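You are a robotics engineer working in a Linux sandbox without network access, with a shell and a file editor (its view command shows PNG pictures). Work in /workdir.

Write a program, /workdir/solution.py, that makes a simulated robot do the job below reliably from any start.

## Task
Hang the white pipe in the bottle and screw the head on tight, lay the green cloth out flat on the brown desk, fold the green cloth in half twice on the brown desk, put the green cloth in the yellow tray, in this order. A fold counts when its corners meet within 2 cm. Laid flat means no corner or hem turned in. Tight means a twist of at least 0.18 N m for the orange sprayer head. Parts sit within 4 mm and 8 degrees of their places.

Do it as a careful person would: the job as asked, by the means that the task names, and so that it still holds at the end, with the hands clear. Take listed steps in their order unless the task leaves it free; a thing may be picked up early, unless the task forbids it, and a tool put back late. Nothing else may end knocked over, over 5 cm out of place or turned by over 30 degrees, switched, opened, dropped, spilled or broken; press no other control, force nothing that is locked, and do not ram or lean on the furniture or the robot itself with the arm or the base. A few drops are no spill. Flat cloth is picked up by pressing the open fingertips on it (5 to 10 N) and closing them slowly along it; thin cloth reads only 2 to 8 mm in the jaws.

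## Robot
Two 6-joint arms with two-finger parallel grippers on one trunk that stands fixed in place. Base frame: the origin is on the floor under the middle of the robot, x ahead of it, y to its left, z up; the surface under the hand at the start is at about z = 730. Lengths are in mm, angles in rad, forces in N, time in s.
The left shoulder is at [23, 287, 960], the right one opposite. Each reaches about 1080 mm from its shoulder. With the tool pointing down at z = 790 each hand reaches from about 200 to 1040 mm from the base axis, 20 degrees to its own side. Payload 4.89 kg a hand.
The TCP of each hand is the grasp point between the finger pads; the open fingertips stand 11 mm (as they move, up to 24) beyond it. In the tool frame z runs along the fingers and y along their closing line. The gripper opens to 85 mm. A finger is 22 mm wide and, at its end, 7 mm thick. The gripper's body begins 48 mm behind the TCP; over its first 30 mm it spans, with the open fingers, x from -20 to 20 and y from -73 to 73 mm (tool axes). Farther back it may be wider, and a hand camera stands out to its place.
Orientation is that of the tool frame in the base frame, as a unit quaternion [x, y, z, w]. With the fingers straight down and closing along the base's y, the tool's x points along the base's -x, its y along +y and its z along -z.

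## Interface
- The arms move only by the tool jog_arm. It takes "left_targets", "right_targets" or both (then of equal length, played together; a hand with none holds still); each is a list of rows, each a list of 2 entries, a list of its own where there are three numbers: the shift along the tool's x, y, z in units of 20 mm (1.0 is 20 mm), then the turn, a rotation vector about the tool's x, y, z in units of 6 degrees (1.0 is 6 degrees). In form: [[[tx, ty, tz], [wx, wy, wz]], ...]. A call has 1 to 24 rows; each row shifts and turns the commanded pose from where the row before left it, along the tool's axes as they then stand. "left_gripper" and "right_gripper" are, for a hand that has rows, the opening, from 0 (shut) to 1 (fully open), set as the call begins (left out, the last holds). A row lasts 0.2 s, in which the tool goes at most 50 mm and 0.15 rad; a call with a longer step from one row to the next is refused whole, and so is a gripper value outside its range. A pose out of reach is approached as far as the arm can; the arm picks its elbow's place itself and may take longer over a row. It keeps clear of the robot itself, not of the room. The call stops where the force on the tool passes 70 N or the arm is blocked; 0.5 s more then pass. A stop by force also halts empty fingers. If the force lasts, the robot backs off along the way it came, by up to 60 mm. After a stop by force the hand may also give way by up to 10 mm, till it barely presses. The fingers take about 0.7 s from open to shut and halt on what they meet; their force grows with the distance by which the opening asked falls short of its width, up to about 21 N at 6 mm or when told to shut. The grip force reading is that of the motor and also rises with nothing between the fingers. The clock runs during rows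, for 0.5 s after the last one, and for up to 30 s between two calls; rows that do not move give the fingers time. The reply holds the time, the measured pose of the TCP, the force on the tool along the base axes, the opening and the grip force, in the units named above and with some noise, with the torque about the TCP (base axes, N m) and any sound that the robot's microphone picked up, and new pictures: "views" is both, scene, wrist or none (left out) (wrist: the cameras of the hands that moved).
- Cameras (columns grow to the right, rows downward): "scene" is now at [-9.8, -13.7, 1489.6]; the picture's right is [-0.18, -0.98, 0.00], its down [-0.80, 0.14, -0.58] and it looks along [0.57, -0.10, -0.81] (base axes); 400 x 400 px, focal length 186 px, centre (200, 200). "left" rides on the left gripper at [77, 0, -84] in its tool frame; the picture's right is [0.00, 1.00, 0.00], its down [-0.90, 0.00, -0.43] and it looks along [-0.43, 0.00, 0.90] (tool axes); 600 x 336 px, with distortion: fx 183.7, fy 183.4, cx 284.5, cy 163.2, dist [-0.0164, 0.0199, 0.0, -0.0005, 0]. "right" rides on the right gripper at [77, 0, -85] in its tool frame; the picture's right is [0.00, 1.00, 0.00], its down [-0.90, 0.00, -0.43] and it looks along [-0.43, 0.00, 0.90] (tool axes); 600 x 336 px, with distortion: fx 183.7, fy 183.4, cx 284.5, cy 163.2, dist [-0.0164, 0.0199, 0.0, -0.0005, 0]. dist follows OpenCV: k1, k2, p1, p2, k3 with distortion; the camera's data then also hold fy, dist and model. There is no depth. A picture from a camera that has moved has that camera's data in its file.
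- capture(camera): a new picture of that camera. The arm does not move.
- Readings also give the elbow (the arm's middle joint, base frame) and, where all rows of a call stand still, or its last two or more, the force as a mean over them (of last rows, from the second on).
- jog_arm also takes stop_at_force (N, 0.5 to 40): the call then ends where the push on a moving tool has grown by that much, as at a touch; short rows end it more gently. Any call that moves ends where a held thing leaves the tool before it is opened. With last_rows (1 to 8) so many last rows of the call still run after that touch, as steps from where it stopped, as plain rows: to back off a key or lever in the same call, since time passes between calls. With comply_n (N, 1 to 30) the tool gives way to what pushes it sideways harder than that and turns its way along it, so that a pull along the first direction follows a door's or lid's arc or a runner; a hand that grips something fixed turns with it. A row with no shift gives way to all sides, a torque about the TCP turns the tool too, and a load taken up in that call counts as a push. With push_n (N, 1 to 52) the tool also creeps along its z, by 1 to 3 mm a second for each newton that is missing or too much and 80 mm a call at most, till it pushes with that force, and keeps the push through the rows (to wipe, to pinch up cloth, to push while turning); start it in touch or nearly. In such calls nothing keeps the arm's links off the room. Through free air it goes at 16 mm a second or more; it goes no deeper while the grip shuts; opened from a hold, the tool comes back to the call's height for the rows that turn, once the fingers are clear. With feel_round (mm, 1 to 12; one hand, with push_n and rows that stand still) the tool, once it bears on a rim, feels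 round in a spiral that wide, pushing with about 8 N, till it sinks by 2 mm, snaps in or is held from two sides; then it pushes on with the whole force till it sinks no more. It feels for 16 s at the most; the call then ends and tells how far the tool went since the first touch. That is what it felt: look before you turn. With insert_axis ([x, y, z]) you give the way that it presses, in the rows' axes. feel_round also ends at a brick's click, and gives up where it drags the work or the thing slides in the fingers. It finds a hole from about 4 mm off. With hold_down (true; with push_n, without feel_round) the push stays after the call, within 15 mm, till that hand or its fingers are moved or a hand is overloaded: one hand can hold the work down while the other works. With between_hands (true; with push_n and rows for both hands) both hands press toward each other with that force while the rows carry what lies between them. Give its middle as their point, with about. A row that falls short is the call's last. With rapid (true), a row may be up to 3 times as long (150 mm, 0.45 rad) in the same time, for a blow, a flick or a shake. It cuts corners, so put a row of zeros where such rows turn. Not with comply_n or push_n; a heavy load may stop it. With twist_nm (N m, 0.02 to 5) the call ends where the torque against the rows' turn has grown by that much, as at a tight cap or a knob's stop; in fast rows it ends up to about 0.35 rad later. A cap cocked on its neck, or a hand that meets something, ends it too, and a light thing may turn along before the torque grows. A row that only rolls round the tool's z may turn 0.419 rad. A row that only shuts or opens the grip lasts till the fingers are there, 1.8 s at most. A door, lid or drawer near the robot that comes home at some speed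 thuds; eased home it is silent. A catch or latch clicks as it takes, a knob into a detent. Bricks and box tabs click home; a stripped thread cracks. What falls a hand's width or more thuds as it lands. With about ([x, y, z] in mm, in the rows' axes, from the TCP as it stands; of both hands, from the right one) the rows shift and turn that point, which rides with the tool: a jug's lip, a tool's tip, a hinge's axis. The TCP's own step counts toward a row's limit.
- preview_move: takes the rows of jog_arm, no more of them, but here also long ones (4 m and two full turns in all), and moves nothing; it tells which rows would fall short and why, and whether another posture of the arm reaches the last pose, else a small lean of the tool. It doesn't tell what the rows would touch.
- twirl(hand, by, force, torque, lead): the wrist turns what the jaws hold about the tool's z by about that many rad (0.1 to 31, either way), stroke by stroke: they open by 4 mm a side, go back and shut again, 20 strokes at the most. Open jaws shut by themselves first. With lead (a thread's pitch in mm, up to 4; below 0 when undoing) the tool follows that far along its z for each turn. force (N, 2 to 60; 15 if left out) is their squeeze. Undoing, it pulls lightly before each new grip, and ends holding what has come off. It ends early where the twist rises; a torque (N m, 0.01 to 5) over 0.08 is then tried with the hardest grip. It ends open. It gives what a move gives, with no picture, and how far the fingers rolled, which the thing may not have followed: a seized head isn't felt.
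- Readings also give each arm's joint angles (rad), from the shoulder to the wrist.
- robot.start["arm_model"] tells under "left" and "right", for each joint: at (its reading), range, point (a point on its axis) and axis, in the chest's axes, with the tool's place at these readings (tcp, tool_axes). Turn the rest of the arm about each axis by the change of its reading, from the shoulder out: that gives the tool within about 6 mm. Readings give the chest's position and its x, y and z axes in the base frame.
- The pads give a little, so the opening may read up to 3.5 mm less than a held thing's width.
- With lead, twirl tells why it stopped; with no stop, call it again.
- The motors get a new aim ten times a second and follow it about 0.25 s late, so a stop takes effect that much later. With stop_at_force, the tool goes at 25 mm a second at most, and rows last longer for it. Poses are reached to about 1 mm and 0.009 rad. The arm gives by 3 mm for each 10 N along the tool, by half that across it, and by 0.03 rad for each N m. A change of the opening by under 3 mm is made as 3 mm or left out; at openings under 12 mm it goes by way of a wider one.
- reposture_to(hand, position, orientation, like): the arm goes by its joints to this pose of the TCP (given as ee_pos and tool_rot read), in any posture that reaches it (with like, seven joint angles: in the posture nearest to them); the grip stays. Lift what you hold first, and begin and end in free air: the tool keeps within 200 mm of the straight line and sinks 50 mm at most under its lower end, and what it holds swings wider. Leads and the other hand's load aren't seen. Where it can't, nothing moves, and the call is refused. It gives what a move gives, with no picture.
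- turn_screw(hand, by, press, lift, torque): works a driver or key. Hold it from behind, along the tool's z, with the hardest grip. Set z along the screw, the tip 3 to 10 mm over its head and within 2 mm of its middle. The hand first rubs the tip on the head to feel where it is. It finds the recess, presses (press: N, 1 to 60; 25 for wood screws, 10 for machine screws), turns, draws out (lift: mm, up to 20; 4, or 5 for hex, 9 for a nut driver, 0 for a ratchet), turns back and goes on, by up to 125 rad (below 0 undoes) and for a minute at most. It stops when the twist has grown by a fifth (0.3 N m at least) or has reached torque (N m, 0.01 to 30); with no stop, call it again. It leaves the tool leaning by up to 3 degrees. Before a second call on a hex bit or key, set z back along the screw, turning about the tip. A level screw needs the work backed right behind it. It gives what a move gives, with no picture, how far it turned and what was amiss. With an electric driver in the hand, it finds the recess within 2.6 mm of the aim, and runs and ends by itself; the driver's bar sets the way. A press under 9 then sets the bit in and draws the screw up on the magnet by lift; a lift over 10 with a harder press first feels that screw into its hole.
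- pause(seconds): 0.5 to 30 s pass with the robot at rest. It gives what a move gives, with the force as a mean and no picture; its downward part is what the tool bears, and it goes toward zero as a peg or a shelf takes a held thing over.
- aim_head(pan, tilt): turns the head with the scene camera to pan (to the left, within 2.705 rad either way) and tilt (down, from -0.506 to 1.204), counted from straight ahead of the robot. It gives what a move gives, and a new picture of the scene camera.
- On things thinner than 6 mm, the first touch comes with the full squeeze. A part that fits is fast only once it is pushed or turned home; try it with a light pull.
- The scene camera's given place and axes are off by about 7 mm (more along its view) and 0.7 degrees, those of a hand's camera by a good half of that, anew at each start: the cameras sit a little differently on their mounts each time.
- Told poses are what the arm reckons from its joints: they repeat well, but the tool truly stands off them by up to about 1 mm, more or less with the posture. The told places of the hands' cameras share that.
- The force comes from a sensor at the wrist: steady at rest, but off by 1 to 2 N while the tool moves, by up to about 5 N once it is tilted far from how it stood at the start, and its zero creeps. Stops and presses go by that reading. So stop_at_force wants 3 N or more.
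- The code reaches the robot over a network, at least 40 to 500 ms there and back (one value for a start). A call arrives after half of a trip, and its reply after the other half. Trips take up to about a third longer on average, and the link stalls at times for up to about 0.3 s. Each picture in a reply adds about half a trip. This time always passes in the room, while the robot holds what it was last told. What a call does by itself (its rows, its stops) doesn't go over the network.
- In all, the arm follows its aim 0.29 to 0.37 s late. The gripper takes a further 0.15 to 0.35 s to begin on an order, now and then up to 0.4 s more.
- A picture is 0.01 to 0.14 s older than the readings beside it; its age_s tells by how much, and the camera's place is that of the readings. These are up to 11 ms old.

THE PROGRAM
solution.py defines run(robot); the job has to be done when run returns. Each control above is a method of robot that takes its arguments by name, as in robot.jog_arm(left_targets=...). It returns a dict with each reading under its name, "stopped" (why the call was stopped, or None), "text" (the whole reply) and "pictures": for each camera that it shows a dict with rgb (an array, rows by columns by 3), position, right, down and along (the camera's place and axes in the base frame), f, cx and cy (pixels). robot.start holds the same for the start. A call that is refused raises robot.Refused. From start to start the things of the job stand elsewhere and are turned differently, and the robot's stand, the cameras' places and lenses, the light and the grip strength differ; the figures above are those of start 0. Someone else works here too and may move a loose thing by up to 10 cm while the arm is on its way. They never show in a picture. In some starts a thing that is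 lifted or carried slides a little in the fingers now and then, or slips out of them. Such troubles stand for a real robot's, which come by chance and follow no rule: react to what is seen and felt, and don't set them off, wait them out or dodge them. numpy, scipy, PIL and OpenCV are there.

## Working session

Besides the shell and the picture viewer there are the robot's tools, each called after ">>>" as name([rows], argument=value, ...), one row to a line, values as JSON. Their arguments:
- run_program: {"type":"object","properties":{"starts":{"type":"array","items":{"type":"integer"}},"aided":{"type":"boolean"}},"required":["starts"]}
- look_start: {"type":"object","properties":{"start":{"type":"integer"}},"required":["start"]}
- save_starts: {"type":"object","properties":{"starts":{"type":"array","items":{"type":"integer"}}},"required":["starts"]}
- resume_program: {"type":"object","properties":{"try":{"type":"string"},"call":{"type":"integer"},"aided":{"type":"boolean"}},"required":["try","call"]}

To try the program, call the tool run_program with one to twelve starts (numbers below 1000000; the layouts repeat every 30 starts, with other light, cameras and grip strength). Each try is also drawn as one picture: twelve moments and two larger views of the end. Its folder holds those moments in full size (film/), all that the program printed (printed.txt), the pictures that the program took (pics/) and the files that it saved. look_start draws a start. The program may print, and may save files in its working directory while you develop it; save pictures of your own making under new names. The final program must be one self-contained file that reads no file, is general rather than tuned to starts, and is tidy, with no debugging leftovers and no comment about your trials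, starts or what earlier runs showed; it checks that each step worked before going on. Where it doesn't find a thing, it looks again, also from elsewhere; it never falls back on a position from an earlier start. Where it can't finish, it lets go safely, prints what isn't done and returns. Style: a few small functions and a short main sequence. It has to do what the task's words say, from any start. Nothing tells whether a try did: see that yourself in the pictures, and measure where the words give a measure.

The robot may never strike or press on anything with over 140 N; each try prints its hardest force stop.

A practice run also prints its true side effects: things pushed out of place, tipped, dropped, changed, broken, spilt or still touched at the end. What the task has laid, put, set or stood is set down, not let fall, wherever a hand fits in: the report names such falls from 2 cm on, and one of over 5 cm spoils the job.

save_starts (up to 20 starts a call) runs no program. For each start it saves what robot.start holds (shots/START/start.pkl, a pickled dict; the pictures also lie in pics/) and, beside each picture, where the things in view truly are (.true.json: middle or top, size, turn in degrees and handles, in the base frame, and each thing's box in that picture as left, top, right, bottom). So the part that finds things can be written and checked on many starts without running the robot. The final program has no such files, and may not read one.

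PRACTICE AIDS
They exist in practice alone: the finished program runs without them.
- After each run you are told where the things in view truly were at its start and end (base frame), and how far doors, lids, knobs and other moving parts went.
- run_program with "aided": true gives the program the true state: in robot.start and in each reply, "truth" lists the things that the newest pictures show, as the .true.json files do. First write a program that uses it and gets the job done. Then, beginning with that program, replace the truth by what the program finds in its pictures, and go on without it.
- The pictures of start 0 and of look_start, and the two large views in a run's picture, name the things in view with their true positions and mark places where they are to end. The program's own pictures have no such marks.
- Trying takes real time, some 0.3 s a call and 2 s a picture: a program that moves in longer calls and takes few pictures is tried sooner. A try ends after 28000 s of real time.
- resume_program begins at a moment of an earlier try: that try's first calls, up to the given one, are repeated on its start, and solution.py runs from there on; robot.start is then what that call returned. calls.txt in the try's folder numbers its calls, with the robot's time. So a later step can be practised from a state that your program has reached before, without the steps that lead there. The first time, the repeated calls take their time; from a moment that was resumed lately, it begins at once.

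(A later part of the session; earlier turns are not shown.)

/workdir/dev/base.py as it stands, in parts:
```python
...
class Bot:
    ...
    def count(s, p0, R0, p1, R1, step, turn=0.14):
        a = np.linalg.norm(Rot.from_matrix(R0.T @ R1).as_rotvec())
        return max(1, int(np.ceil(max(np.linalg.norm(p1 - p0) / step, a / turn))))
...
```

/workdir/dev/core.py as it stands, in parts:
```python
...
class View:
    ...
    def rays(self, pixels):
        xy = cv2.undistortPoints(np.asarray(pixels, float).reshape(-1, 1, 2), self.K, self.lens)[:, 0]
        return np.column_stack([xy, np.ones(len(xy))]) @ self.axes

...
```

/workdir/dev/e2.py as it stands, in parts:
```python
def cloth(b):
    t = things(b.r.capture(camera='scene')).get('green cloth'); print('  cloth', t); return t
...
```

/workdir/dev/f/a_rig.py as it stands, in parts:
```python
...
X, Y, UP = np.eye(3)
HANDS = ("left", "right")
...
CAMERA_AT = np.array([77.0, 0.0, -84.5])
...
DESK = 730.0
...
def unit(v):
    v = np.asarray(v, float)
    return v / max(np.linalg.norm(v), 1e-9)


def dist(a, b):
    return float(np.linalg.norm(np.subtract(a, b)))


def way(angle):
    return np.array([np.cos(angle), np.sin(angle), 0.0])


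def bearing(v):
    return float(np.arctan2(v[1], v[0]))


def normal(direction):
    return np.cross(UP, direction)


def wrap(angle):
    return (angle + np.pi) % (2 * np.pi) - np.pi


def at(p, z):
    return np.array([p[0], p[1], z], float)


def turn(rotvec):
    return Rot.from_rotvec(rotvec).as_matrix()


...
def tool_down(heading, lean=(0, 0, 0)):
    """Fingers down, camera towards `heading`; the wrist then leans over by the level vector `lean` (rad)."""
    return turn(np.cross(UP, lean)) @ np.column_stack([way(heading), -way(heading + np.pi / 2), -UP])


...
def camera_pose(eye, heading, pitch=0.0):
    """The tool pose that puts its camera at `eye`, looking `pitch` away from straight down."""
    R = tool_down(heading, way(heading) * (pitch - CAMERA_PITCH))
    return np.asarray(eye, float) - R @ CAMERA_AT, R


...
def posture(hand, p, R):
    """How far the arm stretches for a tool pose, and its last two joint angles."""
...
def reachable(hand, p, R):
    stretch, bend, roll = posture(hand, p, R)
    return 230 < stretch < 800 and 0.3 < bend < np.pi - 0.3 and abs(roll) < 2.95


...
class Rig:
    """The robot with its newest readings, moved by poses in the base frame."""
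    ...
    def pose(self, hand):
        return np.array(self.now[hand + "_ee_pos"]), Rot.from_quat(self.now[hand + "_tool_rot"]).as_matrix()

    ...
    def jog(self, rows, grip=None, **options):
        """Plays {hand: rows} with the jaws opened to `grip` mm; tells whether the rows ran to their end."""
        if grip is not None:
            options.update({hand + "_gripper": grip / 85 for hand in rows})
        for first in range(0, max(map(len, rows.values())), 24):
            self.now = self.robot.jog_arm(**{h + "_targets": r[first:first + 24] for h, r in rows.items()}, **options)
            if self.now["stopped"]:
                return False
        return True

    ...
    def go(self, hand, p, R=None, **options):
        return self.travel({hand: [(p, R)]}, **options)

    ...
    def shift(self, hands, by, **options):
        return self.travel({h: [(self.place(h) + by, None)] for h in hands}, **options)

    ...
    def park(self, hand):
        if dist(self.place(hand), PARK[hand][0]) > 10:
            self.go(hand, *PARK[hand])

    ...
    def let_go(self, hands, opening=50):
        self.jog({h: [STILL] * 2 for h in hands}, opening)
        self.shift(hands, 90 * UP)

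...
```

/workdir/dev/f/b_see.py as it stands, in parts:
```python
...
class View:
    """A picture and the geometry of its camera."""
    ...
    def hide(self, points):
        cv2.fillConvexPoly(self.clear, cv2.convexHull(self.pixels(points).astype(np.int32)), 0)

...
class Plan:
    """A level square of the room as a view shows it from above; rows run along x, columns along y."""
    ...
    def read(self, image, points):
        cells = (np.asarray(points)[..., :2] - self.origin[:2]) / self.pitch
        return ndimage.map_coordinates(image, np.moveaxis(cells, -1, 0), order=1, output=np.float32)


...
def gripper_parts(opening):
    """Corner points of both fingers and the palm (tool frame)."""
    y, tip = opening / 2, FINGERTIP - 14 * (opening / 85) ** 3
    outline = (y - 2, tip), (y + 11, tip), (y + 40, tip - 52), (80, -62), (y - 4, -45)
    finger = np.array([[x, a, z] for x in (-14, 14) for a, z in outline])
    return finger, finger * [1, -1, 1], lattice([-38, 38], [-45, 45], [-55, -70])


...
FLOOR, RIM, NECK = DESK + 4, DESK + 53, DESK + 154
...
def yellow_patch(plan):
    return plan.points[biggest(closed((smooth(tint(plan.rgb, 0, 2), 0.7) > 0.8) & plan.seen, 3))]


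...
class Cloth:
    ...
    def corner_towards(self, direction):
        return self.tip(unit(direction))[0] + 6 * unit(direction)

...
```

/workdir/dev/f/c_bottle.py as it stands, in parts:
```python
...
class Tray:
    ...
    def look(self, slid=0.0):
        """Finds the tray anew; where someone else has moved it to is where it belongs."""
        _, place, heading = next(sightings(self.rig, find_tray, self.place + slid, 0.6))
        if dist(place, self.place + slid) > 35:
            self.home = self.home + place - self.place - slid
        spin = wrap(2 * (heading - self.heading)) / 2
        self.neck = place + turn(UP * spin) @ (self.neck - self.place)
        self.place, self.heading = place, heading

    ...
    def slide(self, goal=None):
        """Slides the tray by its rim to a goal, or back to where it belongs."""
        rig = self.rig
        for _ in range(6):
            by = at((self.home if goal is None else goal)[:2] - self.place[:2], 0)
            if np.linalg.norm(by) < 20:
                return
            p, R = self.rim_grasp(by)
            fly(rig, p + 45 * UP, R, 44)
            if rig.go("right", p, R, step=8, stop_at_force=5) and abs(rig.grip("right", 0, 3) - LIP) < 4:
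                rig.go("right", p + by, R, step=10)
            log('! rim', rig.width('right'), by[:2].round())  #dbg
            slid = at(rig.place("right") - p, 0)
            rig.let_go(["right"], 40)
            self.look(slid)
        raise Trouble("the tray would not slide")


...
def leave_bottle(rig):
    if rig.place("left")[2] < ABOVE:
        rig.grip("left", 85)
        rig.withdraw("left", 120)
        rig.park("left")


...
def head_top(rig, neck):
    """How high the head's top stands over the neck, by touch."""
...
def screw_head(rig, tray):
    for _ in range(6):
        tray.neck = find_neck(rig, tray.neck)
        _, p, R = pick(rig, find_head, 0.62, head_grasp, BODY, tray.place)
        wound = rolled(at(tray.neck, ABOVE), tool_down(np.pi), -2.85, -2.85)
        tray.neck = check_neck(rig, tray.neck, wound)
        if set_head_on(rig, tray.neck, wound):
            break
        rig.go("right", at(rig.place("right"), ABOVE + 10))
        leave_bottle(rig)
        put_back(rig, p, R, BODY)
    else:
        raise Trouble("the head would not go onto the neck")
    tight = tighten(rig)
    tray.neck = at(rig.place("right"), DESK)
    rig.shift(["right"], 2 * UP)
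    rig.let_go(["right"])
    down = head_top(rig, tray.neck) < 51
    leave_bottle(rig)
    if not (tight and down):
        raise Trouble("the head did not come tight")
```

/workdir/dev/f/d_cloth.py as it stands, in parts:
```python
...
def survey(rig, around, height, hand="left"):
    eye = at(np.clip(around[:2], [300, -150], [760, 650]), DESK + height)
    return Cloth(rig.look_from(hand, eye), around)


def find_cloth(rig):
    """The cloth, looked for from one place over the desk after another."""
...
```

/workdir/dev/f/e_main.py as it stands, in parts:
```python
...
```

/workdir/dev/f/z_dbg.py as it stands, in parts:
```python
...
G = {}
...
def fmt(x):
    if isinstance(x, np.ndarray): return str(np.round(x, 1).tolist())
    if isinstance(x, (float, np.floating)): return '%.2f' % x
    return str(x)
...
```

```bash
        if dist(cloth.middle, BENCH + at(offset, 0)) > 90 or cloth.area < 30000:
            return survey(rig, cloth.middle, 280 if cloth.area < 30000 else 440)
        return cloth
    raise Trouble("the cloth is nowhere to be seen")


def desk_edge(rig):
    """The y of the desk's left edge, as seen from straight above it."""
    y = BENCH[1] + 330
    for x in 2 * [520, 440, 600]:
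        seen = find_edge(rig.look_from("left", np.array([x, y, DESK + 300])), [x, y])
        if seen is not None and abs(seen - y) < 20:
            return seen
        y = y if seen is None else seen
    raise Trouble("the desk's left edge is nowhere to be seen")


def touch_down(rig, spots, opening):
    """Sets the fingertips down at {hand: (point, rotation)}."""
    rig.travel({h: [(at(rig.place(h), max(rig.place(h)[2], 860)), None), (at(p, 860), R), (at(p, TOUCH + 22), R)]
                for h, (p, R) in spots.items()}, grip=opening)
    for hand, (p, R) in spots.items():
        rig.go(hand, at(p, TOUCH - 12), R, step=4, stop_at_force=4)


def drag(rig, spots, by):
    """Slides the cloth along the desk under the shut fingers."""
    touch_down(rig, spots, 0)
    rig.shift(spots, by, step=12, push_n=4)
    rig.shift(spots, 90 * UP)


def press(rig, spots):
    touch_down(rig, spots, 0)
    rig.jog({h: [STILL] * 2 for h in spots}, push_n=8)
    rig.shift(spots, 60 * UP)


def holding(rig, hands):
    return all(0.4 < rig.width(h) < 20 for h in hands)


def pinch(rig, spots, opening=42):
    """Pinches up the cloth at {hand: (point, rotation)}; tells whether each hand holds it."""
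    touch_down(rig, spots, opening)
    rig.jog({h: [STILL] * 5 for h in spots}, 0, push_n=7)
    rig.shift(spots, 7 * UP, step=4, grip=0)
    log('! p' + ','.join('%.1f' % rig.width(h) for h in spots))  #dbg
    return holding(rig, spots)


def pinch_corner(rig, hand, corner, k, prefer=np.pi):
    """Pinches a corner with the jaws closing across its side k."""
    return pinch(rig, {hand: (corner.place + 18 * sum(corner.sides), across(corner.sides[1 - k], prefer))})


def hold_up(rig, turns, middle, span):
    """Lifts the cloth with both hands to `middle` and pulls it taut along y, by `span` at most; tells the span."""
    left, right = map(rig.place, HANDS)
    half, centre, swing = min(dist(left, right), span) * 0.47, (left + right) / 2, bearing(left - right)
    routes = {}
    for hand in HANDS:
        routes[hand] = [(at(centre, 0.3 * centre[2] + 0.7 * middle[2]) + SIDE[hand] * half * way(swing), None)]
        poses = glide(hand, (at(centre, middle[2]), rig.pose(hand)[1]), (middle, turns[hand]), 3)
        for s, (p, R) in zip((1 / 3, 2 / 3, 1), poses):
            routes[hand].append((p + SIDE[hand] * half * way(swing + s * wrap(np.pi / 2 - swing)), R))
    rig.travel(routes, step=25)
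    if not rig.travel({h: [(middle + SIDE[h] * span / 2 * Y, None)] for h in HANDS}, step=3, stop_at_force=3):
        span = dist(*map(rig.place, HANDS)) - 6
        rig.travel({h: [(middle + SIDE[h] * span / 2 * Y, None)] for h in HANDS})
    return span


def fling(rig, turns, span, length, ahead, end):
    """Holds the cloth up and swings it down along x, so that it lands stretched out behind the hands at `end`."""
    swing = np.array([(-145, 0, 0), (140, 0, -50), (105, 0, -105), (80, 0, -110), (40, 0, -30)])
    swing = swing * [ahead * min(1, length / 220 + 0.1), 0, (length - 5) / 295]
    run = swing[:, 0].sum() * X + 30 * ahead * X
    span = hold_up(rig, turns, at(end - run, TOUCH + length + 30), span)
    ends = {h: at(rig.place(h) + run, TOUCH + 4) for h in HANDS}
    rig.jog({h: [[(step @ rig.pose(h)[1] / 20).tolist(), [0, 0, 0]] for step in swing] for h in HANDS}, rapid=True)
    rig.travel({h: [(p - 8 * ahead * X + 5 * UP, None), (p, None)] for h, p in ends.items()}, step=15)
    log('! S%d' % span)  #dbg
    return span


def clamp(rig, hem, inward, depth):
    """Slips the left jaws round a hem that stands out over the desk's edge and shuts them; tells their width."""
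    R = tool_down(bearing(-normal(inward)), -1.15 * inward)
    p = at(hem + depth * inward, DESK + 6) - 21 * R[:, 2]
    rig.go("left", p - 50 * inward + 100 * UP, R, grip=44)
    rig.settle("left", p - 50 * inward, R)
    rig.go("left", p, R, step=6, stop_at_force=5)
    return rig.grip("left", 0, 3)


def unclamp(rig):
    rig.travel({"left": [(rig.place("left") + 9 * UP, None)] * 2}, grip=24)
    rig.withdraw("left", 70, step=15)


# ---- Laying it flat

def facing(corner, k=0):
    """1 or -1, by the way round from a corner's side k to its other side."""
    return np.sign(np.cross(corner.sides[k], corner.sides[1 - k])[2])


def take_tip(rig, cloth):
    """Draws out the cloth's far left tip and pinches it; tells the way into the cloth and how that corner faces."""
    tip, inward = cloth.tip(unit([0.4, 1, 0]))
    drag(rig, {"left": (tip + 4 * inward, across(inward))}, -75 * inward)
    cloth = survey(rig, tip - 35 * inward, 260)
    tip, inward = cloth.tip(-inward)
    for corner in cloth.corners():
        if corner.fit > 0.5 and dist(corner.place, tip) < 30:
            log('! clean')  #dbg
            pinch_corner(rig, "left", corner, 1)
            return unit(sum(corner.sides)), facing(corner)
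    pinch(rig, {"left": (tip + 16 * inward, across(inward))})
    return inward, 0


def trail(rig, R):
    """Lets the cloth hang from the left hand and draws it out along the desk."""
    rig.park("right")
    path = [(-120, 430), (-100, 380), (60, 275), (190, 140), (265, 40)]
    route = [(at(BENCH + [-20, y, 0], TOUCH + z), R) for y, z in path]
    rig.travel({"left": [(at(rig.place("left"), 900), None)] + route}, step=28)


def next_corner(corners, held, face):
    """An open corner that shares a side with the held one, and that side; None if there is none."""
    for corner in corners:
        for k in (0, 1):
            straight = corner.sides[k] @ unit(held - corner.place) > (0.7 if facing(corner) == -face else 0.9)
            if corner.fit > 0.55 and straight and dist(held, corner.place) < SIDES[k] + 5:
                return corner, k


def far_hem(cloth, corners):
    """A place on a straight hem near one of the corners, else on the cloth's right tip: (place, along, inward, face)."""
    best, spot = 14, None
    for corner in corners:
        for k in (0, 1):
            along, inward = corner.sides[k], corner.sides[1 - k]
            u, v = ((cloth.points - corner.place) @ side for side in (along, inward))
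            stray = [v[abs(u - s) < 4].min(initial=99) for s in (52, 70, 88)]
            if np.abs(stray).max() < best:
                best = np.abs(stray).max()
                spot = corner.place + 70 * along + (stray[1] + 15) * inward, along, inward + along / 2, facing(corner, k)
    tip, inward = cloth.tip(-Y)
    return spot or (tip + 45 * inward, normal(inward), inward, 1)


def unfurl(rig, cloth):
    """Opens the crumpled cloth; tells which way it was flung by two corners, or 0 if it did not come to that."""
    inward, face = take_tip(rig, cloth)
    R, trailed = rig.pose("left")[1], False
    for step in range(7):
        if not holding(rig, ["left"]):
            break
        if not trailed:
            trail(rig, turned(R, inward, (0, 2, -2, 0)[step // 2] * X - Y))
        trailed = not trailed
        cloth = survey(rig, BENCH - [20, 40, 0], 330 if trailed else 400, "right")
        held = at(rig.place("left"), DESK)
        corners = [c for c in cloth.corners() if c.fit > 0.5 and dist(c.place, held) > 190]
        if next_corner(corners, held, face):
            corner, k = next_corner(corners, held, face)
            log('! B%d' % k)  #dbg
            if pinch_corner(rig, "right", corner, k):
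                ahead, trailed = facing(corner, k), True
                turns = {"left": turned(R, inward, -Y - ahead * X), "right": turned(rig.pose("right")[1], corner.sides[k], Y)}
                span = fling(rig, turns, SIDES[k] + 10, SIDES[1 - k] - 15, ahead, BENCH + (30 + 180 * ahead) * X)
                if span < SIDES[k] - 25 and holding(rig, ["right"]):
                    return ahead
            rig.let_go(["right"])
        elif trailed:
            spot, along, into, ahead = far_hem(cloth, [c for c in corners if dist(c.place, held) > 280])
            log('! hem')  #dbg
            if pinch(rig, {"right": (spot, across(along))}):
                turns = {"left": turned(R, inward, -Y), "right": turned(rig.pose("right")[1], into, Y)}
                fling(rig, turns, 380, 245, ahead, BENCH + (20 + 140 * ahead) * X)
            rig.let_go(["right"])
    return 0


def open_side(cloth):
    """The best side with both corners open: (corner for the left hand, for the right, side), or None."""
    best, side = 0, None
    for pair in combinations([c for c in cloth.corners() if c.fit > 0.5], 2):
        a, b = sorted(pair, key=lambda corner: -corner.place[1])
        chord = unit(b.place - a.place)
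        for k in (0, 1):
            straight = min(a.sides[k] @ chord, -b.sides[k] @ chord)
            score = a.fit + b.fit + straight + 0.3 * abs(chord[1])
            if (score > best and straight > 0.8 and -60 < dist(a.place, b.place) - SIDES[k] < 20
                    and a.sides[1 - k] @ b.sides[1 - k] > 0):
                best, side = score, (a, b, k)
    return side


def spread(rig, a, b, k, turn_over):
    """Takes two corners and flings the cloth out; tells which way, or 0 if a hand missed."""
    corners = dict(zip(HANDS, (a, b)))
    if not all(pinch_corner(rig, h, corners[h], k, np.pi - SIDE[h] * 0.5) for h in HANDS):
        return 0
    ahead = facing(b, k) * (-1 if turn_over else 1)
    turns = {h: turned(rig.pose(h)[1], corners[h].sides[k], -SIDE[h] * Y) for h in HANDS}
    fling(rig, turns, SIDES[k] - 38, SIDES[1 - k] - 15, ahead, BENCH + (30 + 180 * ahead) * X)
    return ahead


def tug(rig, box, back):
    """Draws the hem that landed first back a little, which pulls out a pleat."""
    hem = box.middle + (box.depth / 2 - 20) * back
    drag(rig, {h: (hem + SIDE[h] * (box.width / 2 - 35) * box.left, tool_down(np.pi)) for h in HANDS}, 50 * back)


def lies_flat(cloth, slack):
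    short, long = sorted(cloth.box()[3:])
    log('! [%dx%d g%d a%d]' % (*cloth.box()[3:], cloth.gap(), cloth.area / SIDES[0] / SIDES[1] * 100), opened())  #dbg
    return (short > SIDES[0] - 9 - slack and long > SIDES[1] - 9 - slack and cloth.gap() < 17 + slack
            and cloth.area > 0.89 * SIDES[0] * SIDES[1] - 300 * slack)


def end_turns(along):
    """The rotations with which the hands take the two ends of a line that runs towards the left hand."""
    return {h: across(normal(along), np.pi - SIDE[h] * 0.5) for h in HANDS}


def inspect_corners(rig, middle, along):
    """Each hand looks closely at one end of the spread cloth; tells where the corners lie, and how far each is off."""
    outward = np.array([[SIDE[h] * along, s * normal(along)] for h in HANDS for s in (1, -1)])
    ideal = middle + np.array(SIDES[::-1]) / 2 @ outward
    ends = dict(zip(HANDS, ideal.reshape(2, 2, 3).mean(1)))
    rig.travel({h: [(at(ends[h], 880), R)] for h, R in end_turns(along).items()}, grip=85)
    seen = {h: Cloth(rig.look(h), ends[h]).corners() for h in HANDS}
    found = [next((c for c in seen[HANDS[k // 2]] if dist(c.place, p) < 35), Corner(0, p, None)) for k, p in enumerate(ideal)]
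    places, fits = np.array([c.place for c in found]), np.array([c.fit for c in found])
    square = places[[1, 0, 3, 2]] + places[[2, 3, 0, 1]] - places[[3, 2, 1, 0]]
    turned_in = ((square - places) * outward.sum(1)).sum(1) / np.sqrt(2)
    log('! fits', *(fits * 100).astype(int), 'in', *turned_in.round().astype(int), 'sides', *[int(dist(places[a], places[b])) for a, b in ((0, 1), (2, 3), (0, 2), (1, 3))], 'true', *true_sides(places))  #dbg
    return places, fits, turned_in


def smooth_corners(rig, box):
    """Brushes out a corner that is turned in and presses them all; tells where they lie, or None if one stays in."""
    along = box.left if box.width > box.depth else box.ahead
    for attempt in range(3):
        places, fits, turned_in = inspect_corners(rig, box.middle, along)
        k = np.argmin(fits - turned_in / 200)
        if fits.min() > 0.7 - 0.05 * attempt and turned_in.max() < 10 + attempt:
            break
        if attempt == 2:
            return None
        log('! brush', k)  #dbg
        hand, out = HANDS[k // 2], unit(places[k] - box.middle)
        rig.park(HANDS[1 - k // 2])
        start = box.middle + 135 * out
        rig.travel({hand: [(at(start, 860), across(out)), (at(start, TOUCH + 4), None)]}, grip=0)
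        rig.shift([hand], 100 * out, step=10)
        rig.shift([hand], 90 * UP)
    for k in (0, 1):
        spots = {h: places[2 * n + k] + 28 * unit(box.middle - places[2 * n + k]) for n, h in enumerate(HANDS)}
        press(rig, {h: (spots[h], R) for h, R in end_turns(along).items()})
    return inspect_corners(rig, box.middle, along)[0]


def lay_flat(rig, edge):
    """Lays the cloth out flat; tells where its corners lie, those for the left hand first."""
    cloth, spreads = find_cloth(rig), 0
    for attempt in range(10):
        if cloth.tip(Y)[0][1] > edge - 85 and cloth.middle[1] > BENCH[1] + 80 or not 330 < cloth.middle[0] < 760:
            log('! recentre')  #dbg
            drag(rig, {"left": (cloth.tip(unit(BENCH - cloth.middle))[0] / 2 + cloth.middle / 2, tool_down(np.pi))}, at(BENCH - cloth.middle, 0))
            cloth = find_cloth(rig)
        side = open_side(cloth) if cloth.area > 30000 and spreads < 3 else None
        ahead, spreads = (spread(rig, *side, spreads == 1), spreads + 1) if side else (unfurl(rig, cloth), 0)
        rig.let_go(HANDS)
        cloth = find_cloth(rig)
        if ahead and lies_flat(cloth, 22):
            tug(rig, cloth.box(), -ahead * cloth.box().ahead)
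            cloth = find_cloth(rig)
        if lies_flat(cloth, attempt):
            corners = smooth_corners(rig, cloth.box())
            if corners is not None:
                return corners
            cloth = find_cloth(rig)
    raise Trouble("the cloth would not lie flat")


# ---- Folding it

STRIP, STACK = SIDES[0] / 2, SIDES[1] / 2 - 5


def fold_lengthwise(rig, corners, edge):
    """Lifts the cloth by its middle line and lays it down doubled, its left end over the desk's edge."""
    left, right = corners.reshape(2, 2, 3).mean(1)
    along, turns = unit(left - right), end_turns(left - right)
    if not pinch(rig, {"left": (left - 16 * along, turns["left"]), "right": (right + 16 * along, turns["right"])}, 52):
        raise Trouble("the cloth slipped from a hand")
    turns = {h: turned(R, along, Y) for h, R in turns.items()}
    y = edge + 34 - SIDES[1] / 2
    x = next(x for x in range(630, 0, -10) if reachable("right", at([x + 15, y - 140], TOUCH), turns["right"]))
    fling(rig, turns, SIDES[1] - 32, STRIP - 15, 1, at([x, y], DESK))
    rig.let_go(HANDS, 35)
    rig.park("right")
    strip = survey(rig, at([x - STRIP / 2, y + 30], DESK), 300)
    box = strip.box()
    log('! F1', pairs(), '[%dx%d g%d] over%d' % (box.depth, box.width, strip.gap(), strip.tip(Y)[0][1] - edge))  #dbg
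    if not (abs(box.depth - STRIP) < 12 and abs(box.width - SIDES[1]) < 14 and strip.gap() < 22):
        raise Trouble("the first fold came out uneven")
    return strip


def fold_across(rig, strip):
    """Takes the strip's left end and lays it on the right one; tells where the four corners then lie."""
    _, ahead, left, _, _ = strip.box()
    first, last = (strip.corner_towards(s * left - ahead) for s in (1, -1))
    log('! err', *corner_errors(first, last))  #dbg
    width = clamp(rig, first + STRIP / 2 * ahead, -left, 21)
    log('! w%.1f' % width)  #dbg
    if not 1.6 < width < 4:
        raise Trouble("the strip's end did not come between the jaws")
    p, R = rig.pose("left")
    start = p + FINGERTIP * R[:, 2]
    end = at(last + (start - first) @ ahead * ahead + ((first - start) @ left + 4) * left, DESK + 14)
    arc = [tip_pose(start + (end - start) * (1 - np.cos(np.pi * s)) / 2 + 0.375 * dist(start, end) * np.sin(np.pi * s) * UP,
                    turn(1.75 * s * ahead) @ R) for s in np.arange(1, 13) / 12]
    rig.travel({"left": arc}, step=18)
    unclamp(rig)
    offs('F2', -left, ahead)  #dbg
    press(rig, {"left": (last + 19 * (ahead + left), across(ahead + left))})
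    stack = survey(rig, last + 50 * (ahead + left), 230)
    box = stack.box()
    offs('P', -left, ahead); log('! [%dx%d g%d]' % (box.depth, box.width, stack.gap()), *['%d:%d/%d' % (c.fit * 100, (c.place - last) @ left, (c.place - last) @ ahead) for c in stack.corners()[:2]], 'K%d/%d' % ((stack.corner_towards(-left - ahead) - last) @ left, (stack.corner_towards(-left - ahead) - last) @ ahead))  #dbg
    if box.depth > STRIP + 18 or box.width > STACK:
        raise Trouble("the second fold came out uneven")
    return stack


# ---- Putting it in the tray

def shove(rig, middle, ahead, angle, run):
    """Pushes the stack from behind its first fold: round a right turn by `angle`, then straight on."""
    R = across(normal(ahead), np.pi + angle / 2)
    start = middle - (STRIP / 2 + 23) * ahead
    touch_down(rig, {"left": (start, R)}, 80)
    start, pivot = at(start, rig.place("left")[2]), at(middle - 90 * normal(ahead), rig.place("left")[2])
    turns = [turn(-UP * a) for a in np.linspace(0, angle, int(angle / 0.07) + 2)]
    poses = [(start, R)] + [(pivot + Q @ (start + 12 * ahead - pivot), Q @ R) for Q in turns]
    (p, R), ahead = poses[-1], turns[-1] @ ahead
    poses += [(p + s * ahead, R) for s in np.linspace(0, max(run, 0), int(abs(run) / 12) + 2)[1:]]
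    rig.jog({"left": to_rows(poses)}, push_n=2)
    rig.shift(["left"], 4 * UP - 8 * ahead)
    rig.shift(["left"], 60 * UP)


def corners_over_edge(rig, stack, edge):
    """Turns the stack until its four corners stand out over the desk's edge; tells where, and the way into it."""
    box = stack.box()
    ahead, corner = -box.ahead, stack.corner_towards(-box.ahead - box.left)
    corner = corner - (corner - box.middle) @ ahead * ahead + (STRIP - box.depth / 2) * ahead
    for _ in range(4):
        angle = max(wrap(bearing(ahead) - 1.05), 0)
        middle = corner - STRIP / 2 * ahead - STACK / 2 * normal(ahead)
        pivot = middle - 90 * normal(ahead)
        corner, onward = pivot + turn(-UP * angle) @ (corner - pivot), turn(-UP * angle) @ ahead
        run = (edge + 40 - corner[1]) / onward[1]
        shove(rig, middle, ahead, angle, run)
        stack = survey(rig, corner + max(run, 0) * onward - 30 * Y, 230)
        box = stack.box()
        ahead = max((box.ahead, box.left, -box.ahead, -box.left), key=lambda side: side @ onward)
        corner = stack.corner_towards(ahead + normal(ahead))
        offs('moved', normal(ahead), -ahead); log('! run%d over%d h%.2f' % (run, corner[1] - edge, bearing(ahead)), *corner_errors(corner))  #dbg
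        if corner[1] > edge + 32:
            return corner, -unit(ahead + normal(ahead))
    raise Trouble("the folded cloth would not slide")


def landing(tray):
    """The left hand's way down into the tray, its camera turned away from the bottle."""
    u, v = (side * np.sign(side @ (tray.neck - tray.place)) for side in (way(tray.heading), normal(way(tray.heading))))
    middle = tray.place - 32 * u - 3 * v
    for slant in sorted(np.arange(-0.5, 0.5, 0.02), key=abs):
        back, heading = turn(UP * slant) @ unit(v - u), bearing(-u - v) + slant
        poses = [tip_pose(at(middle + s * back, FLOOR + z), tool_down(heading, -lean * back))
                 for s, z, lean in ((128, 390, 0), (128, 192, 0), (-68, 16, 0.35))]
        rolls = [posture("left", *pose).roll for pose in poses]
        if max(np.abs(rolls)) < 3 and np.ptp(rolls) < 2:
            log('! slant%.2f' % slant)  #dbg
            return poses
    raise Trouble("the tray is out of reach")


def put_in_tray(rig, stack, tray, edge):
    tray.look()
    tray.slide(at([510, -30], DESK))
    rig.go("right", *camera_pose(at([380, -420], 1150), np.pi))
    corner, inward = corners_over_edge(rig, stack, edge)
    width = clamp(rig, corner, inward, 26)
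    log('! w%.1f' % width)  #dbg
    if not 2 < width < 8:
        raise Trouble("the folded cloth did not come between the jaws")
    p, heading = rig.place("left"), bearing(-normal(inward))
    rise = [(at(p + s * inward, TOUCH + z), tool_down(heading, -lean * inward))
            for s, z, lean in ((15, 50, 0.6), (120, 170, 0), (160, 230, 0), (160, 390, 0))]
    over, *down = landing(tray)
    rig.travel({"left": rise + [over]}, step=22)
    rig.look('left'); offs('air', X, Y)  #dbg
    if not holding(rig, ["left"]):
        raise Trouble("the folded cloth slipped out")
    rig.travel({"left": down}, step=12)
    offs('down', X, Y)  #dbg
    unclamp(rig)
    rig.go("left", at(rig.place("left"), ABOVE + 30))
    rig.look_from('left', at(tray.place, 1080)); offs('T', X, Y); in_tray()  #dbg
    rig.park("left")


E
cat > e_main.py <<'E'
# ---- The job

def clear_hands(rig):
    """Sets down what a hand still holds, and parks both."""
    for hand in HANDS:
        if holding(rig, [hand]) and rig.now[hand + "_grasp_force"] > 2:
            rig.go(hand, at(rig.place(hand), TOUCH + 10), step=10, stop_at_force=4)
        if rig.place(hand)[2] < ABOVE:
            rig.grip(hand, 50)
            rig.withdraw(hand, 50)
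            rig.go(hand, at(rig.place(hand), ABOVE))
    for hand in HANDS:
        rig.park(hand)


def put_away_cloth(rig, tray):
    """Lays the cloth flat, folds it and puts it in the tray, beginning anew if a step goes wrong."""
    edge = desk_edge(rig)
    log('! edge', edge - true_edge())  #dbg
    for attempts_left in (2, 1, 0):
        try:
            corners = lay_flat(rig, edge)
            log('! |')  #dbg
            stack = fold_across(rig, fold_lengthwise(rig, corners, edge))
            return put_in_tray(rig, stack, tray, edge)
        except Trouble as trouble:
            log('! AGAIN', trouble)  #dbg
            if not attempts_left:
                raise
            clear_hands(rig)
            tray.slide(at([510, -275], DESK))


def run(robot):
    robot = Spy(robot)  #dbg
    rig = Rig(robot)
    robot.rig = rig  #dbg
    tray, step = None, "finding the tray"
    try:
        rig.park("left")
        tray = Tray(rig)
        tray.slide(at([np.clip(510 + (tray.place - tray.neck)[0], 485, 560), -275], DESK))
        step = "hanging the pipe"
        hang_pipe(rig, tray)
        step = "screwing the head on"
        screw_head(rig, tray)
        step = "folding the cloth and putting it in the tray"
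        log('! t%d\n! /' % rig.now['t'])  #dbg
        put_away_cloth(rig, tray)
    except (Trouble, robot.Refused) as trouble:
        print(f"Not done from {step} on: {trouble}")
        log('! TROUBLE', trouble)  #dbg
    clear_hands(rig)
    try:
        if tray:
            tray.look()
            tray.slide()
    except (Trouble, robot.Refused) as trouble:
        print(f"The tray is not back in its place: {trouble}")
    clear_hands(rig)
    offs('END', X, Y); log('! t%d' % rig.now['t'])  #dbg
E
cat > z_dbg.py <<'E'


import pickle, os, sys, time, traceback
G = {}
def things(r):
    return {x['name']: x for x in r.get('truth') or []}
def fmt(x):
    if isinstance(x, np.ndarray): return str(np.round(x, 1).tolist())
    if isinstance(x, (float, np.floating)): return '%.2f' % x
    return str(x)
def log(*a):
    with open('log.txt', 'a') as f: print(*[fmt(x) for x in a], file=f)
def extra(r):
    return [l[:200] for l in r['text'].split('\n') if not l.startswith(('left_', 'right_', 'chest', 'head pan', 't:', 'right joints', 'left joints', 'stops so far'))]
def truth_line(r):
    T = things(r); out = []
    for k in ('small bottle', 'suction pipe', 'orange sprayer head', 'yellow tray'):
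        if k in T: out.append('%s %s y%d t%d' % (k.split()[-1], [int(v) for v in T[k]['centre']], T[k]['yaw'], T[k]['tilt']))
    c = T.get('green cloth')
    if c: out.append('cloth %s %.2f top %d' % ([[int(v) for v in p] for p in c['own_corners']], c['lies_open'], c['top_z']))
    return out
class Spy:
    def __init__(s, robot):
        s.r = robot; s.start = robot.start; s.Refused = robot.Refused; s.n = 0; s.seen = {}; s.last = robot.start; s.truth = things(robot.start); G['spy'] = s
    def __getattr__(s, name):
        def call(**kw):
            r = getattr(s.r, name)(**kw); s.n += 1
            f = sys._getframe(1); who = []
            while f is not None:
                if f.f_code.co_filename.endswith('solution.py') and f.f_code.co_name not in ('jog', 'travel', 'go', 'shift', 'run', 'look', 'look_from', 'main', '<listcomp>', '<dictcomp>', '<genexpr>'): who.append(f.f_code.co_name)
                f = f.f_back
            who = '<'.join(who[:3])
            s.truth.update(things(r))
            if name == 'capture':
                cam = kw['camera']
                pickle.dump(dict(pic=r['pictures'][cam], truth=things(r), who=who, cam=cam, shift=s.rig.camera_shift[cam], now={k: v for k, v in s.last.items() if k.startswith(('left_', 'right_'))}), open('c%03d.pkl' % s.n, 'wb'))
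                log('#%d' % s.n, 'capture', cam, who)
            elif 't' in r and 'left_ee_pos' in r:
                s.last = r
                hs = [h for h in HANDS if h + '_targets' in kw or kw.get('hand') == h]
                log('#%d' % s.n, 't%.0f' % r['t'], who, {k: round(v, 2) for k, v in kw.items() if not k.endswith('_targets')} or '', *['%s %s F%s Tz%.2f w%.1f g%.0f' % (h[0], r[h + '_ee_pos'], [round(v) for v in r[h + '_ft_force']], r[h + '_torque'][2], r[h + '_width'], r[h + '_grasp_force']) for h in hs], *extra(r))
            else: log('#%d' % s.n, name, who, r['text'][:300].replace('\n', ' | '))
            new = [l for l in truth_line(r) if s.seen.get(l.split()[0]) != l]
            for l in new: s.seen[l.split()[0]] = l
            if new: log('      =', *new)
            return r
        return call
def safe(f):
    def g(*a):
        try: return f(*a)
        except KeyError: return ''
    return g
def TK(): return np.array(G['spy'].truth['green cloth']['own_corners'], float)
@safe
def pairs():
    K = TK(); return '/'.join(str(v) for v in sorted(int(dist(K[i], K[j])) for i, j in combinations(range(4), 2))[:2])
@safe
def opened(): return 'o%d' % (100 * G['spy'].truth['green cloth']['lies_open'])
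@safe
def true_sides(places):
    K = TK(); K = [K[np.argmin(np.linalg.norm(K - p, axis=1))] for p in places]
    return [int(dist(K[a], K[b])) for a, b in ((0, 1), (2, 3), (0, 2), (1, 3), (0, 3), (1, 2))] + ['z'] + [int(k[2] - 730) for k in K]
@safe
def corner_errors(*ps):
    K = TK(); return ['%d,%d' % tuple((p - K[np.linalg.norm(K - p, axis=1) < 40].mean(0))[:2]) if (np.linalg.norm(K - p, axis=1) < 40).any() else '?' for p in ps]
@safe
def offs(tag, f, side):
    K = TK(); m = K.mean(0); worst = max(dist(K[i], K[j]) for i, j in combinations(range(4), 2))
    log('!', tag, 'max%d' % worst, *(['%d/%d/%d' % ((k - m) @ f, (k - m) @ side, k[2] - 730) for k in K] if tag in ('F2', 'P', 'T') else []), 't%d' % (G['spy'].truth['green cloth']['top_z'] - 730))
def true_edge():
    t = G['spy'].truth.get('brown desk'); return t['top'][1] + 590 if t else 0
@safe
def in_tray():
    T = G['spy'].truth; t = T['yellow tray']; R = turn(-UP * np.radians(t['yaw']))
    log('! in', *['%d,%d,%d' % tuple(R @ (np.array(q) - at(t['centre'], 734))) for q in T['green cloth']['corners']])
def tell(rig, find, thing):
    kind = find.__name__[5:]; T = rig.robot.truth
    t = T.get({'tray': 'yellow tray', 'pipe': 'suction pipe', 'head': 'orange sprayer head', 'bottle': 'small bottle'}[kind])
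    if not t: return log('! %s%d' % (kind[0], thing.fit * 100))
    c, a = at(t['centre'], DESK), np.radians(t['yaw'])
    if kind == 'pipe': c = c + 62.5 * way(thing.heading)
    if kind == 'head': c = c + 14.5 * way(a)
    log('! %s%d/%.0f' % (kind[0], thing.fit * 100, dist(c, thing.place)))
E
cat > ../mkf.sh <<'E'
#!/bin/bash
# mkf.sh [final | extra dev file]: builds ../solution.py
cd /workdir/dev/f
if [ "$1" = final ]; then cat a_rig.py b_see.py c_bottle.py d_cloth.py e_main.py | grep -v '#dbg' > /workdir/solution.py
else cat a_rig.py b_see.py c_bottle.py d_cloth.py e_main.py z_dbg.py $1 > /workdir/solution.py; fi
python3 -m py_compile /workdir/solution.py && wc -l /workdir/solution.py
E
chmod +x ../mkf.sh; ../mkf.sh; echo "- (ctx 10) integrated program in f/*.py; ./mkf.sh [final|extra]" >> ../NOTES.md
```

```text
1409 /workdir/solution.py
```

```bash
cd /workdir/dev/f; cat > ../rep.py <<'E'
def rep(path, *pairs):
    path = '/workdir/dev/f/' + path; s = open(path).read()
    for a, b in zip(pairs[::2], pairs[1::2]):
        assert s.count(a) == 1, (s.count(a), a)
        s = s.replace(a, b)
    open(path, 'w').write(s)
E
python3 - <<'E'
exec(open('/workdir/dev/rep.py').read())
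rep('c_bottle.py', '''        if dist(place, self.place + slid) > 35:
            self.home = self.home + place - self.place - slid
''', '''        if np.linalg.norm(slid) < 10 and dist(place, self.place) > 35:
            self.home = self.home + place - self.place
''',
'''    tray.neck = at(rig.place("right"), DESK)
    rig.shift(["right"], 2 * UP)
    rig.let_go(["right"])
    down = head_top(rig, tray.neck) < 51
    leave_bottle(rig)
''', '''    neck = at(rig.place("right"), DESK)
    rig.shift(["right"], 2 * UP)
    rig.let_go(["right"])
    down = head_top(rig, neck) < 51
    leave_bottle(rig)
    tray.look()
    tray.neck = neck
''')
rep('d_cloth.py', '''    box = stack.box()
    ahead, corner = -box.ahead, stack.corner_towards(-box.ahead - box.left)
    corner = corner - (corner - box.middle) @ ahead * ahead + (STRIP - box.depth / 2) * ahead
    for _ in range(4):
        angle = max(wrap(bearing(ahead) - 1.05), 0)
        middle = corner - STRIP / 2 * ahead - STACK / 2 * normal(ahead)
        pivot = middle - 90 * normal(ahead)
        corner, onward = pivot + turn(-UP * angle) @ (corner - pivot), turn(-UP * angle) @ ahead
        run = (edge + 40 - corner[1]) / onward[1]
        shove(rig, middle, ahead, angle, run)
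        stack = survey(rig, corner + max(run, 0) * onward - 30 * Y, 230)
        box = stack.box()
        ahead = max((box.ahead, box.left, -box.ahead, -box.left), key=lambda side: side @ onward)
        corner = stack.corner_towards(ahead + normal(ahead))
        offs('moved', normal(ahead), -ahead); log('! run%d over%d h%.2f' % (run, corner[1] - edge, bearing(ahead)), *corner_errors(corner))  #dbg
        if corner[1] > edge + 32:
            return corner, -unit(ahead + normal(ahead))
    raise''', '''    onward = -X
    for _ in range(5):
        box = stack.box()
        ahead = max((box.ahead, box.left, -box.ahead, -box.left), key=lambda side: side @ onward)
        corner = stack.corner_towards(ahead + normal(ahead))
        offs('moved', normal(ahead), -ahead); log('! over%d h%.2f' % (corner[1] - edge, bearing(ahead)), *corner_errors(corner))  #dbg
        if corner[1] > edge + 32:
            return corner, -unit(ahead + normal(ahead))
        middle = corner - STACK / 2 * normal(ahead) + (((stack.points - corner) @ ahead).min() + STRIP / 2) * ahead
        angle, pivot = max(wrap(bearing(ahead) - 1.05), 0), middle - 90 * normal(ahead)
        corner, onward = pivot + turn(-UP * angle) @ (corner - pivot), turn(-UP * angle) @ ahead
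        run = max((edge + 40 - corner[1]) / onward[1], 0)
        log('! run%d' % run)  #dbg
        shove(rig, middle, ahead, pivot, angle, run)
        stack = survey(rig, corner + run * onward - 30 * Y, 230)
    raise''',
'''def shove(rig, middle, ahead, angle, run):
    """Pushes the stack from behind its first fold: round a right turn by `angle`, then straight on."""''',
'''def shove(rig, middle, ahead, pivot, angle, run):
    """Pushes the stack from behind its first fold: clockwise round the pivot by `angle`, then straight on."""''',
'''    start, pivot = at(start, rig.place("left")[2]), at(middle - 90 * normal(ahead), rig.place("left")[2])
''', '''    start = at(start, rig.place("left")[2])
''',
'''np.linspace(0, max(run, 0), int(abs(run) / 12) + 2)[1:]]''', '''np.linspace(0, run, int(run / 12) + 2)[1:]]''',
'''((128, 390, 0), (128, 192, 0), (-68, 16, 0.35))]''', '''((50, 420, 0), (128, 300, 0), (128, 192, 0), (-68, 16, 0.35))]''',
'''    tray.slide(at([510, -30], DESK))
    rig.go("right", *camera_pose(at([380, -420], 1150), np.pi))
''', '''    tray.slide([500, -60])
    rig.go("right", [380, -400, 1100], tool_down(np.pi))
''', '''(160, 390, 0))]''', '''(160, 420, 0))]''')
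rep('c_bottle.py', '''by = at((self.home if goal is None else goal)[:2] - self.place[:2], 0)''', '''by = at(self.home if goal is None else goal, DESK) - self.place''')
rep('e_main.py', ''' and rig.now[hand + "_grasp_force"] > 2''', '', '''tray.slide(at([510, -275], DESK))''', '''tray.slide([tray.place[0], -275])''',
 '''tray.slide(at([np.clip(510 + (tray.place - tray.neck)[0], 485, 560), -275], DESK))''', '''tray.slide([np.clip(510 + (tray.place - tray.neck)[0], 485, 560), -275])''')
E
../mkf.sh
cat > ../flib.py <<'E'
import pickle, glob, copy, sys, os, json
for _f in 'a_rig b_see c_bottle d_cloth e_main z_dbg'.split(): exec(compile(open(f'/workdir/dev/f/{_f}.py').read(), _f, 'exec'))
np.set_printoptions(precision=1, suppress=True, linewidth=170)
log = lambda *a: print(*[fmt(x) for x in a])
def load(f):
    d = pickle.load(open(f, 'rb')); h = d['cam']
    p, R = np.array(d['now'][h + '_ee_pos']), Rot.from_quat(d['now'][h + '_tool_rot']).as_matrix()
    v = View(d['pic'], R @ d['shift'])
    for part in gripper_parts(d['now'][h + '_width']): v.hide(p + part @ R.T)
    return v, p, R, d['truth'], d
def tile(ims, cols, out='/workdir/tmp/m.png'):
    ims = [np.clip(i if i.ndim == 3 else np.dstack([i] * 3), 0, 255).astype(np.uint8) for i in ims]
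    H, W = max(i.shape[0] for i in ims), max(i.shape[1] for i in ims); M = np.zeros((H * ((len(ims) + cols - 1) // cols), W * cols, 3), np.uint8)
    for k, im in enumerate(ims): M[k // cols * H:k // cols * H + im.shape[0], k % cols * W:k % cols * W + im.shape[1]] = im
    cv2.imwrite(out, M[..., ::-1])
def start_truth(s):
    T = {}
    for f in sorted(glob.glob(f'/workdir/shots/{s}/pics/*.true.json')):
        j = json.load(open(f)); T.update({x['name']: x for x in (j if isinstance(j, list) else j['things'])})
    return T
E
cat > ../mock.py <<'E'
exec(open('/workdir/dev/flib.py').read())
EDGE = 560
class Fake:
    """kinematic robot with a drawn plaid cloth"""
    Refused = ValueError
    def __init__(s):
        s.start = pickle.load(open('/workdir/shots/0/start.pkl', 'rb')); s.now = dict(s.start); s.cloth = (at([540, 170], 730), 0.05, 276, 314); s.held = 2.4
    def jog_arm(s, **kw):
        s.now = dict(s.now, stopped=None)
        for h in HANDS:
            rows = kw.get(h + '_targets')
            if not rows: continue
            assert len(rows) <= 24
            p, R = np.array(s.now[h + '_ee_pos'], float), Rot.from_quat(s.now[h + '_tool_rot']).as_matrix()
            for t, w in rows:
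                k = 3 if kw.get('rapid') else 1
                assert np.linalg.norm(t) * 20 <= 50 * k and np.radians(np.linalg.norm(w) * 6) <= (0.419 if not any(w[:2]) else .15 * k), (t, w)
                p = p + R @ t * 20; R = R @ turn(np.radians(w) * 6)
                if p[2] < 755 and R[2, 2] < -.99 and kw.get('stop_at_force'): p[2] = 755; s.now['stopped'] = 'touch'; break
                if not reachable(h, p, R): print('   unreachable', h, p, np.array(posture(h, p, R)), sys._getframe(3).f_code.co_name)
            s.now[h + '_ee_pos'], s.now[h + '_tool_rot'] = p, Rot.from_matrix(R).as_quat()
            if h + '_gripper' in kw:
                assert 0 <= kw[h + '_gripper'] <= 1; s.now[h + '_width'] = max(kw[h + '_gripper'] * 85, s.held)
        return s.now
    def capture(s, camera):
        p, R = np.array(s.now[camera + '_ee_pos']), Rot.from_quat(s.now[camera + '_tool_rot']).as_matrix()
        ax = np.array([[0, 1, 0], [-.903, 0, -.43], [-.43, 0, .903]]) @ R.T; eye = p + R @ CAMERA_AT
        v, u = np.indices((336, 600)); rays = np.stack([(u - 284.5) / 183.7, (v - 163) / 183.7, 0 * u + 1], -1) @ ax
        P = eye + rays * ((732 - eye[2]) / rays[..., 2:]); im = np.zeros((336, 600, 3)) + [150, 115, 80]; im[P[..., 1] > EDGE] = 150
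        m, a, d, w = s.cloth; x, y = d / 2 - abs((P - m) @ way(a)), w / 2 - abs((P - m) @ normal(way(a)))
        if d > w: x, y = y, x
        g = 0.7 * np.cos(2 * np.pi * (x - 15.5) / 16.3) * (x > 6) - np.cos(2 * np.pi * (y - 1.5) / 13.5); inside = (x > 0) & (y > 0)
        im[inside] = np.stack([75 - 15 * g, 100 + 0 * g, 60 - 12 * g], -1)[inside]
        return {'pictures': {camera: dict(rgb=(im + np.random.randn(336, 600, 3)).astype(np.uint8), position=eye, right=ax[0], down=ax[1], along=ax[2], f=183.7, cx=284.5, cy=163)}}
r = Fake(); rig = Rig(r); rig.camera_shift = {h: np.zeros(3) for h in HANDS}; r.truth = {}; G['spy'] = r
rig.park('left'); print('edge', desk_edge(rig))
cl = find_cloth(rig); print(cl.box(), open_side(cl))
print(unfurl(rig, cl)); rig.let_go(HANDS)
for d, w in ((314, 276), (276, 314)):
    r.cloth = (at([540, 170], 730), 0.05, d, w)
    corners = lay_flat(rig, EDGE); print(corners)
    r.cloth = (at([530, EDGE + 34 - 157], 730), 0.0, 138, 314)
    strip = fold_lengthwise(rig, corners, EDGE)
r.cloth = (at([530, EDGE + 34 - 314 + 62], 730), 0.0, 138, 124)
stack = fold_across(rig, strip)
_sh = shove
def shove(rig, middle, ahead, pivot, angle, run):
    _sh(rig, middle, ahead, pivot, angle, run); Q = turn(-UP * angle); print('shove', middle, ahead, angle, run, rig.place('left'))
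    r.cloth = (pivot + Q @ (r.cloth[0] - pivot) + run * Q @ ahead, r.cloth[1] - angle, 138, 124)
class T:
    place = at([500, -60], 730)
    def look(s): pass
    def slide(s, g): pass
t = T()
for yaw in np.arange(0, 6.28, .2):
    t.heading = yaw; t.neck = t.place + turn(UP * yaw) @ [79, 56, 0]; ps = landing(t); print('%.1f' % yaw, [int(posture('left', *q).stretch) for q in ps], np.array([posture('left', *q).roll for q in ps]))
put_in_tray(rig, stack, t, EDGE); clear_hands(rig)
E
python3 ../mock.py 2>&1 | awk '!/slant0.00|slant-0.00/' | cut -c1-220 | head -120
python3 - <<'E'
exec(open('/workdir/dev/flib.py').read())
for s in range(30):
    d=pickle.load(open(f'/workdir/shots/{s}/start.pkl','rb')); T=start_truth(s)
    patch = yellow_patch(Plan(View(d["pictures"]["scene"]), at(640*X,DESK), 560, RIM, 5.0)); print(int(dist(patch.mean(0)[:2], T['round tray']['top'][:2])),end=' ')
E
```

```text
1409 /workdir/solution.py
edge 558.0
Box(middle=array([540.6, 170. , 730. ]), ahead=array([1., 0., 0.]), left=array([-0.,  1.,  0.]), depth=277.8948974609375, width=314.13018798828125) (Corner(fit=0.9869278471628669, place=array([394.2, 320.2, 730. ]), side
! clean
! p2.4
! hem
! p2.4
! S380
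! hem
! p2.4
! S380
! hem
! p2.4
! S380
! hem
! p2.4
! S380
0
! p2.4
! p2.4
! S238
! [314x278 g3 a99] 
   unreachable left [377.7 266.  755. ] [229.7   1.6  -0.1] shift
   unreachable left [367.7 265.5 755. ] [220.4   1.6  -0.1] shift
   unreachable left [357.7 265.  755. ] [211.1   1.6  -0.1] shift
   unreachable left [347.7 264.5 755. ] [201.9   1.6  -0.1] shift
   unreachable left [347.7 264.5 785. ] [209.4   1.6  -0.1] shift
   unreachable left [347.7 264.5 815. ] [220.9   1.6  -0.1] shift
! [314x278 g4 a99] 
! fits 99 98 97 98 in -1 -1 1 1 sides 276 275 313 313 true
! fits 99 98 97 98 in -1 0 0 1 sides 276 275 314 313 true
[[689.9 315.6 730. ]
 [703.5  39.2 730. ]
 [375.7 299.3 730. ]
 [390.1  24.1 730. ]]
! p2.4,2.4
! S282
! F1  [136x312 g4] over33
! p2.4
! p2.4
! S276
! [278x314 g4 a99] 
   unreachable left [386.3 285.3 755. ] [229.7   1.6  -0. ] shift
   unreachable left [376.3 284.9 755. ] [220.    1.6  -0. ] shift
   unreachable left [366.3 284.4 755. ] [210.4   1.6  -0. ] shift
   unreachable left [366.3 284.4 785. ] [217.7   1.6  -0. ] shift
   unreachable left [366.3 284.4 815. ] [228.7   1.6  -0. ] shift
! [278x314 g4 a99] 
! fits 99 98 97 99 in 1 0 0 -1 sides 276 276 313 314 true
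! fits 99 99 97 99 in 0 0 0 0 sides 276 276 314 314 true
[[394.2 319.8 730. ]
 [670.4 333.8 730. ]
 [409.4   6.2 730. ]
 [685.8  20.2 730. ]]
! p2.4,2.4
! S282
! F1  [136x312 g4] over33
! err
! w2.4
! [134x124 g2] 98:0/139 98:0/1 K-1/0
0.0 [656, 515, 451, 690] [-1.4 -1.4 -1.4 -1.5]
0.2 [661, 524, 461, 690] [-1.7 -1.7 -1.7 -1.6]
0.4 [669, 539, 478, 686] [-1.9 -1.9 -1.9 -1.8]
0.6 [678, 557, 499, 677] [-2.1 -2.2 -2.2 -1.9]
0.8 [689, 580, 524, 663] [-2.3 -2.4 -2.4 -2.1]
1.0 [700, 604, 551, 645] [-2.5 -2.6 -2.6 -2.3]
1.2 [711, 630, 579, 623] [-2.7 -2.8 -2.8 -2.4]
! slant-0.04
1.4 [721, 651, 602, 604] [-2.9 -3.  -3.  -2.6]
! slant-0.24
1.6 [724, 654, 605, 609] [-2.9 -3.  -3.  -2.6]
! slant0.30
1.8 [754, 731, 688, 492] [2.7 2.6 2.6 3. ]
! slant0.10
2.0 [755, 732, 689, 496] [2.7 2.6 2.6 3. ]
2.2 [758, 741, 697, 483] [2.6 2.5 2.5 2.9]
2.4 [763, 754, 712, 456] [2.4 2.3 2.3 2.7]
2.6 [766, 763, 722, 434] [2.2 2.2 2.2 2.4]
2.8 [767, 769, 727, 416] [2.1 2.  2.  2.2]
3.0 [765, 769, 728, 404] [1.9 1.8 1.8 2. ]
3.2 [762, 766, 724, 398] [1.7 1.7 1.7 1.7]
3.4 [756, 758, 716, 399] [1.5 1.5 1.5 1.5]
3.6 [749, 745, 703, 407] [1.3 1.4 1.4 1.3]
3.8 [740, 729, 686, 421] [1.2 1.2 1.2 1. ]
4.0 [729, 710, 665, 440] [1.  1.  1.  0.8]
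4.2 [718, 688, 641, 463] [0.8 0.9 0.9 0.5]
4.4 [707, 664, 615, 490] [0.6 0.7 0.7 0.3]
4.6 [695, 638, 588, 519] [0.4 0.5 0.5 0.1]
4.8 [684, 613, 560, 548] [ 0.2  0.3  0.3 -0.2]
5.0 [674, 588, 532, 577] [-0.   0.1  0.1 -0.4]
5.2 [666, 564, 507, 604] [-0.2 -0.1 -0.1 -0.6]
5.4 [659, 544, 484, 629] [-0.4 -0.3 -0.3 -0.7]
5.6 [654, 528, 466, 650] [-0.7 -0.5 -0.5 -0.9]
5.8 [652, 518, 454, 667] [-0.9 -0.8 -0.8 -1.1]
6.0 [652, 512, 448, 680] [-1.1 -1.  -1.  -1.3]
6.2 [654, 513, 449, 688] [-1.3 -1.3 -1.3 -1.4]
! over-282 h3.14
! run16
   unreachable left [412.6 411.1 755. ] [229.3   1.6   2.4] shove
   unreachable left [410.6 419.2 755. ] [227.1   1.6   2.5] shove
shove [528.4 353.8 732. ] [-1.  0.  0.] 2.0915926535897933 16.221333591996252 [414.6 426.4 819. ]
! over38 h1.05
! w2.4
11 25 9 15 36 20 12 13 35 12 19 20 12 46 27 28 17 31 10 34 15 13 19 18 15 9 18 17 25 16 
```

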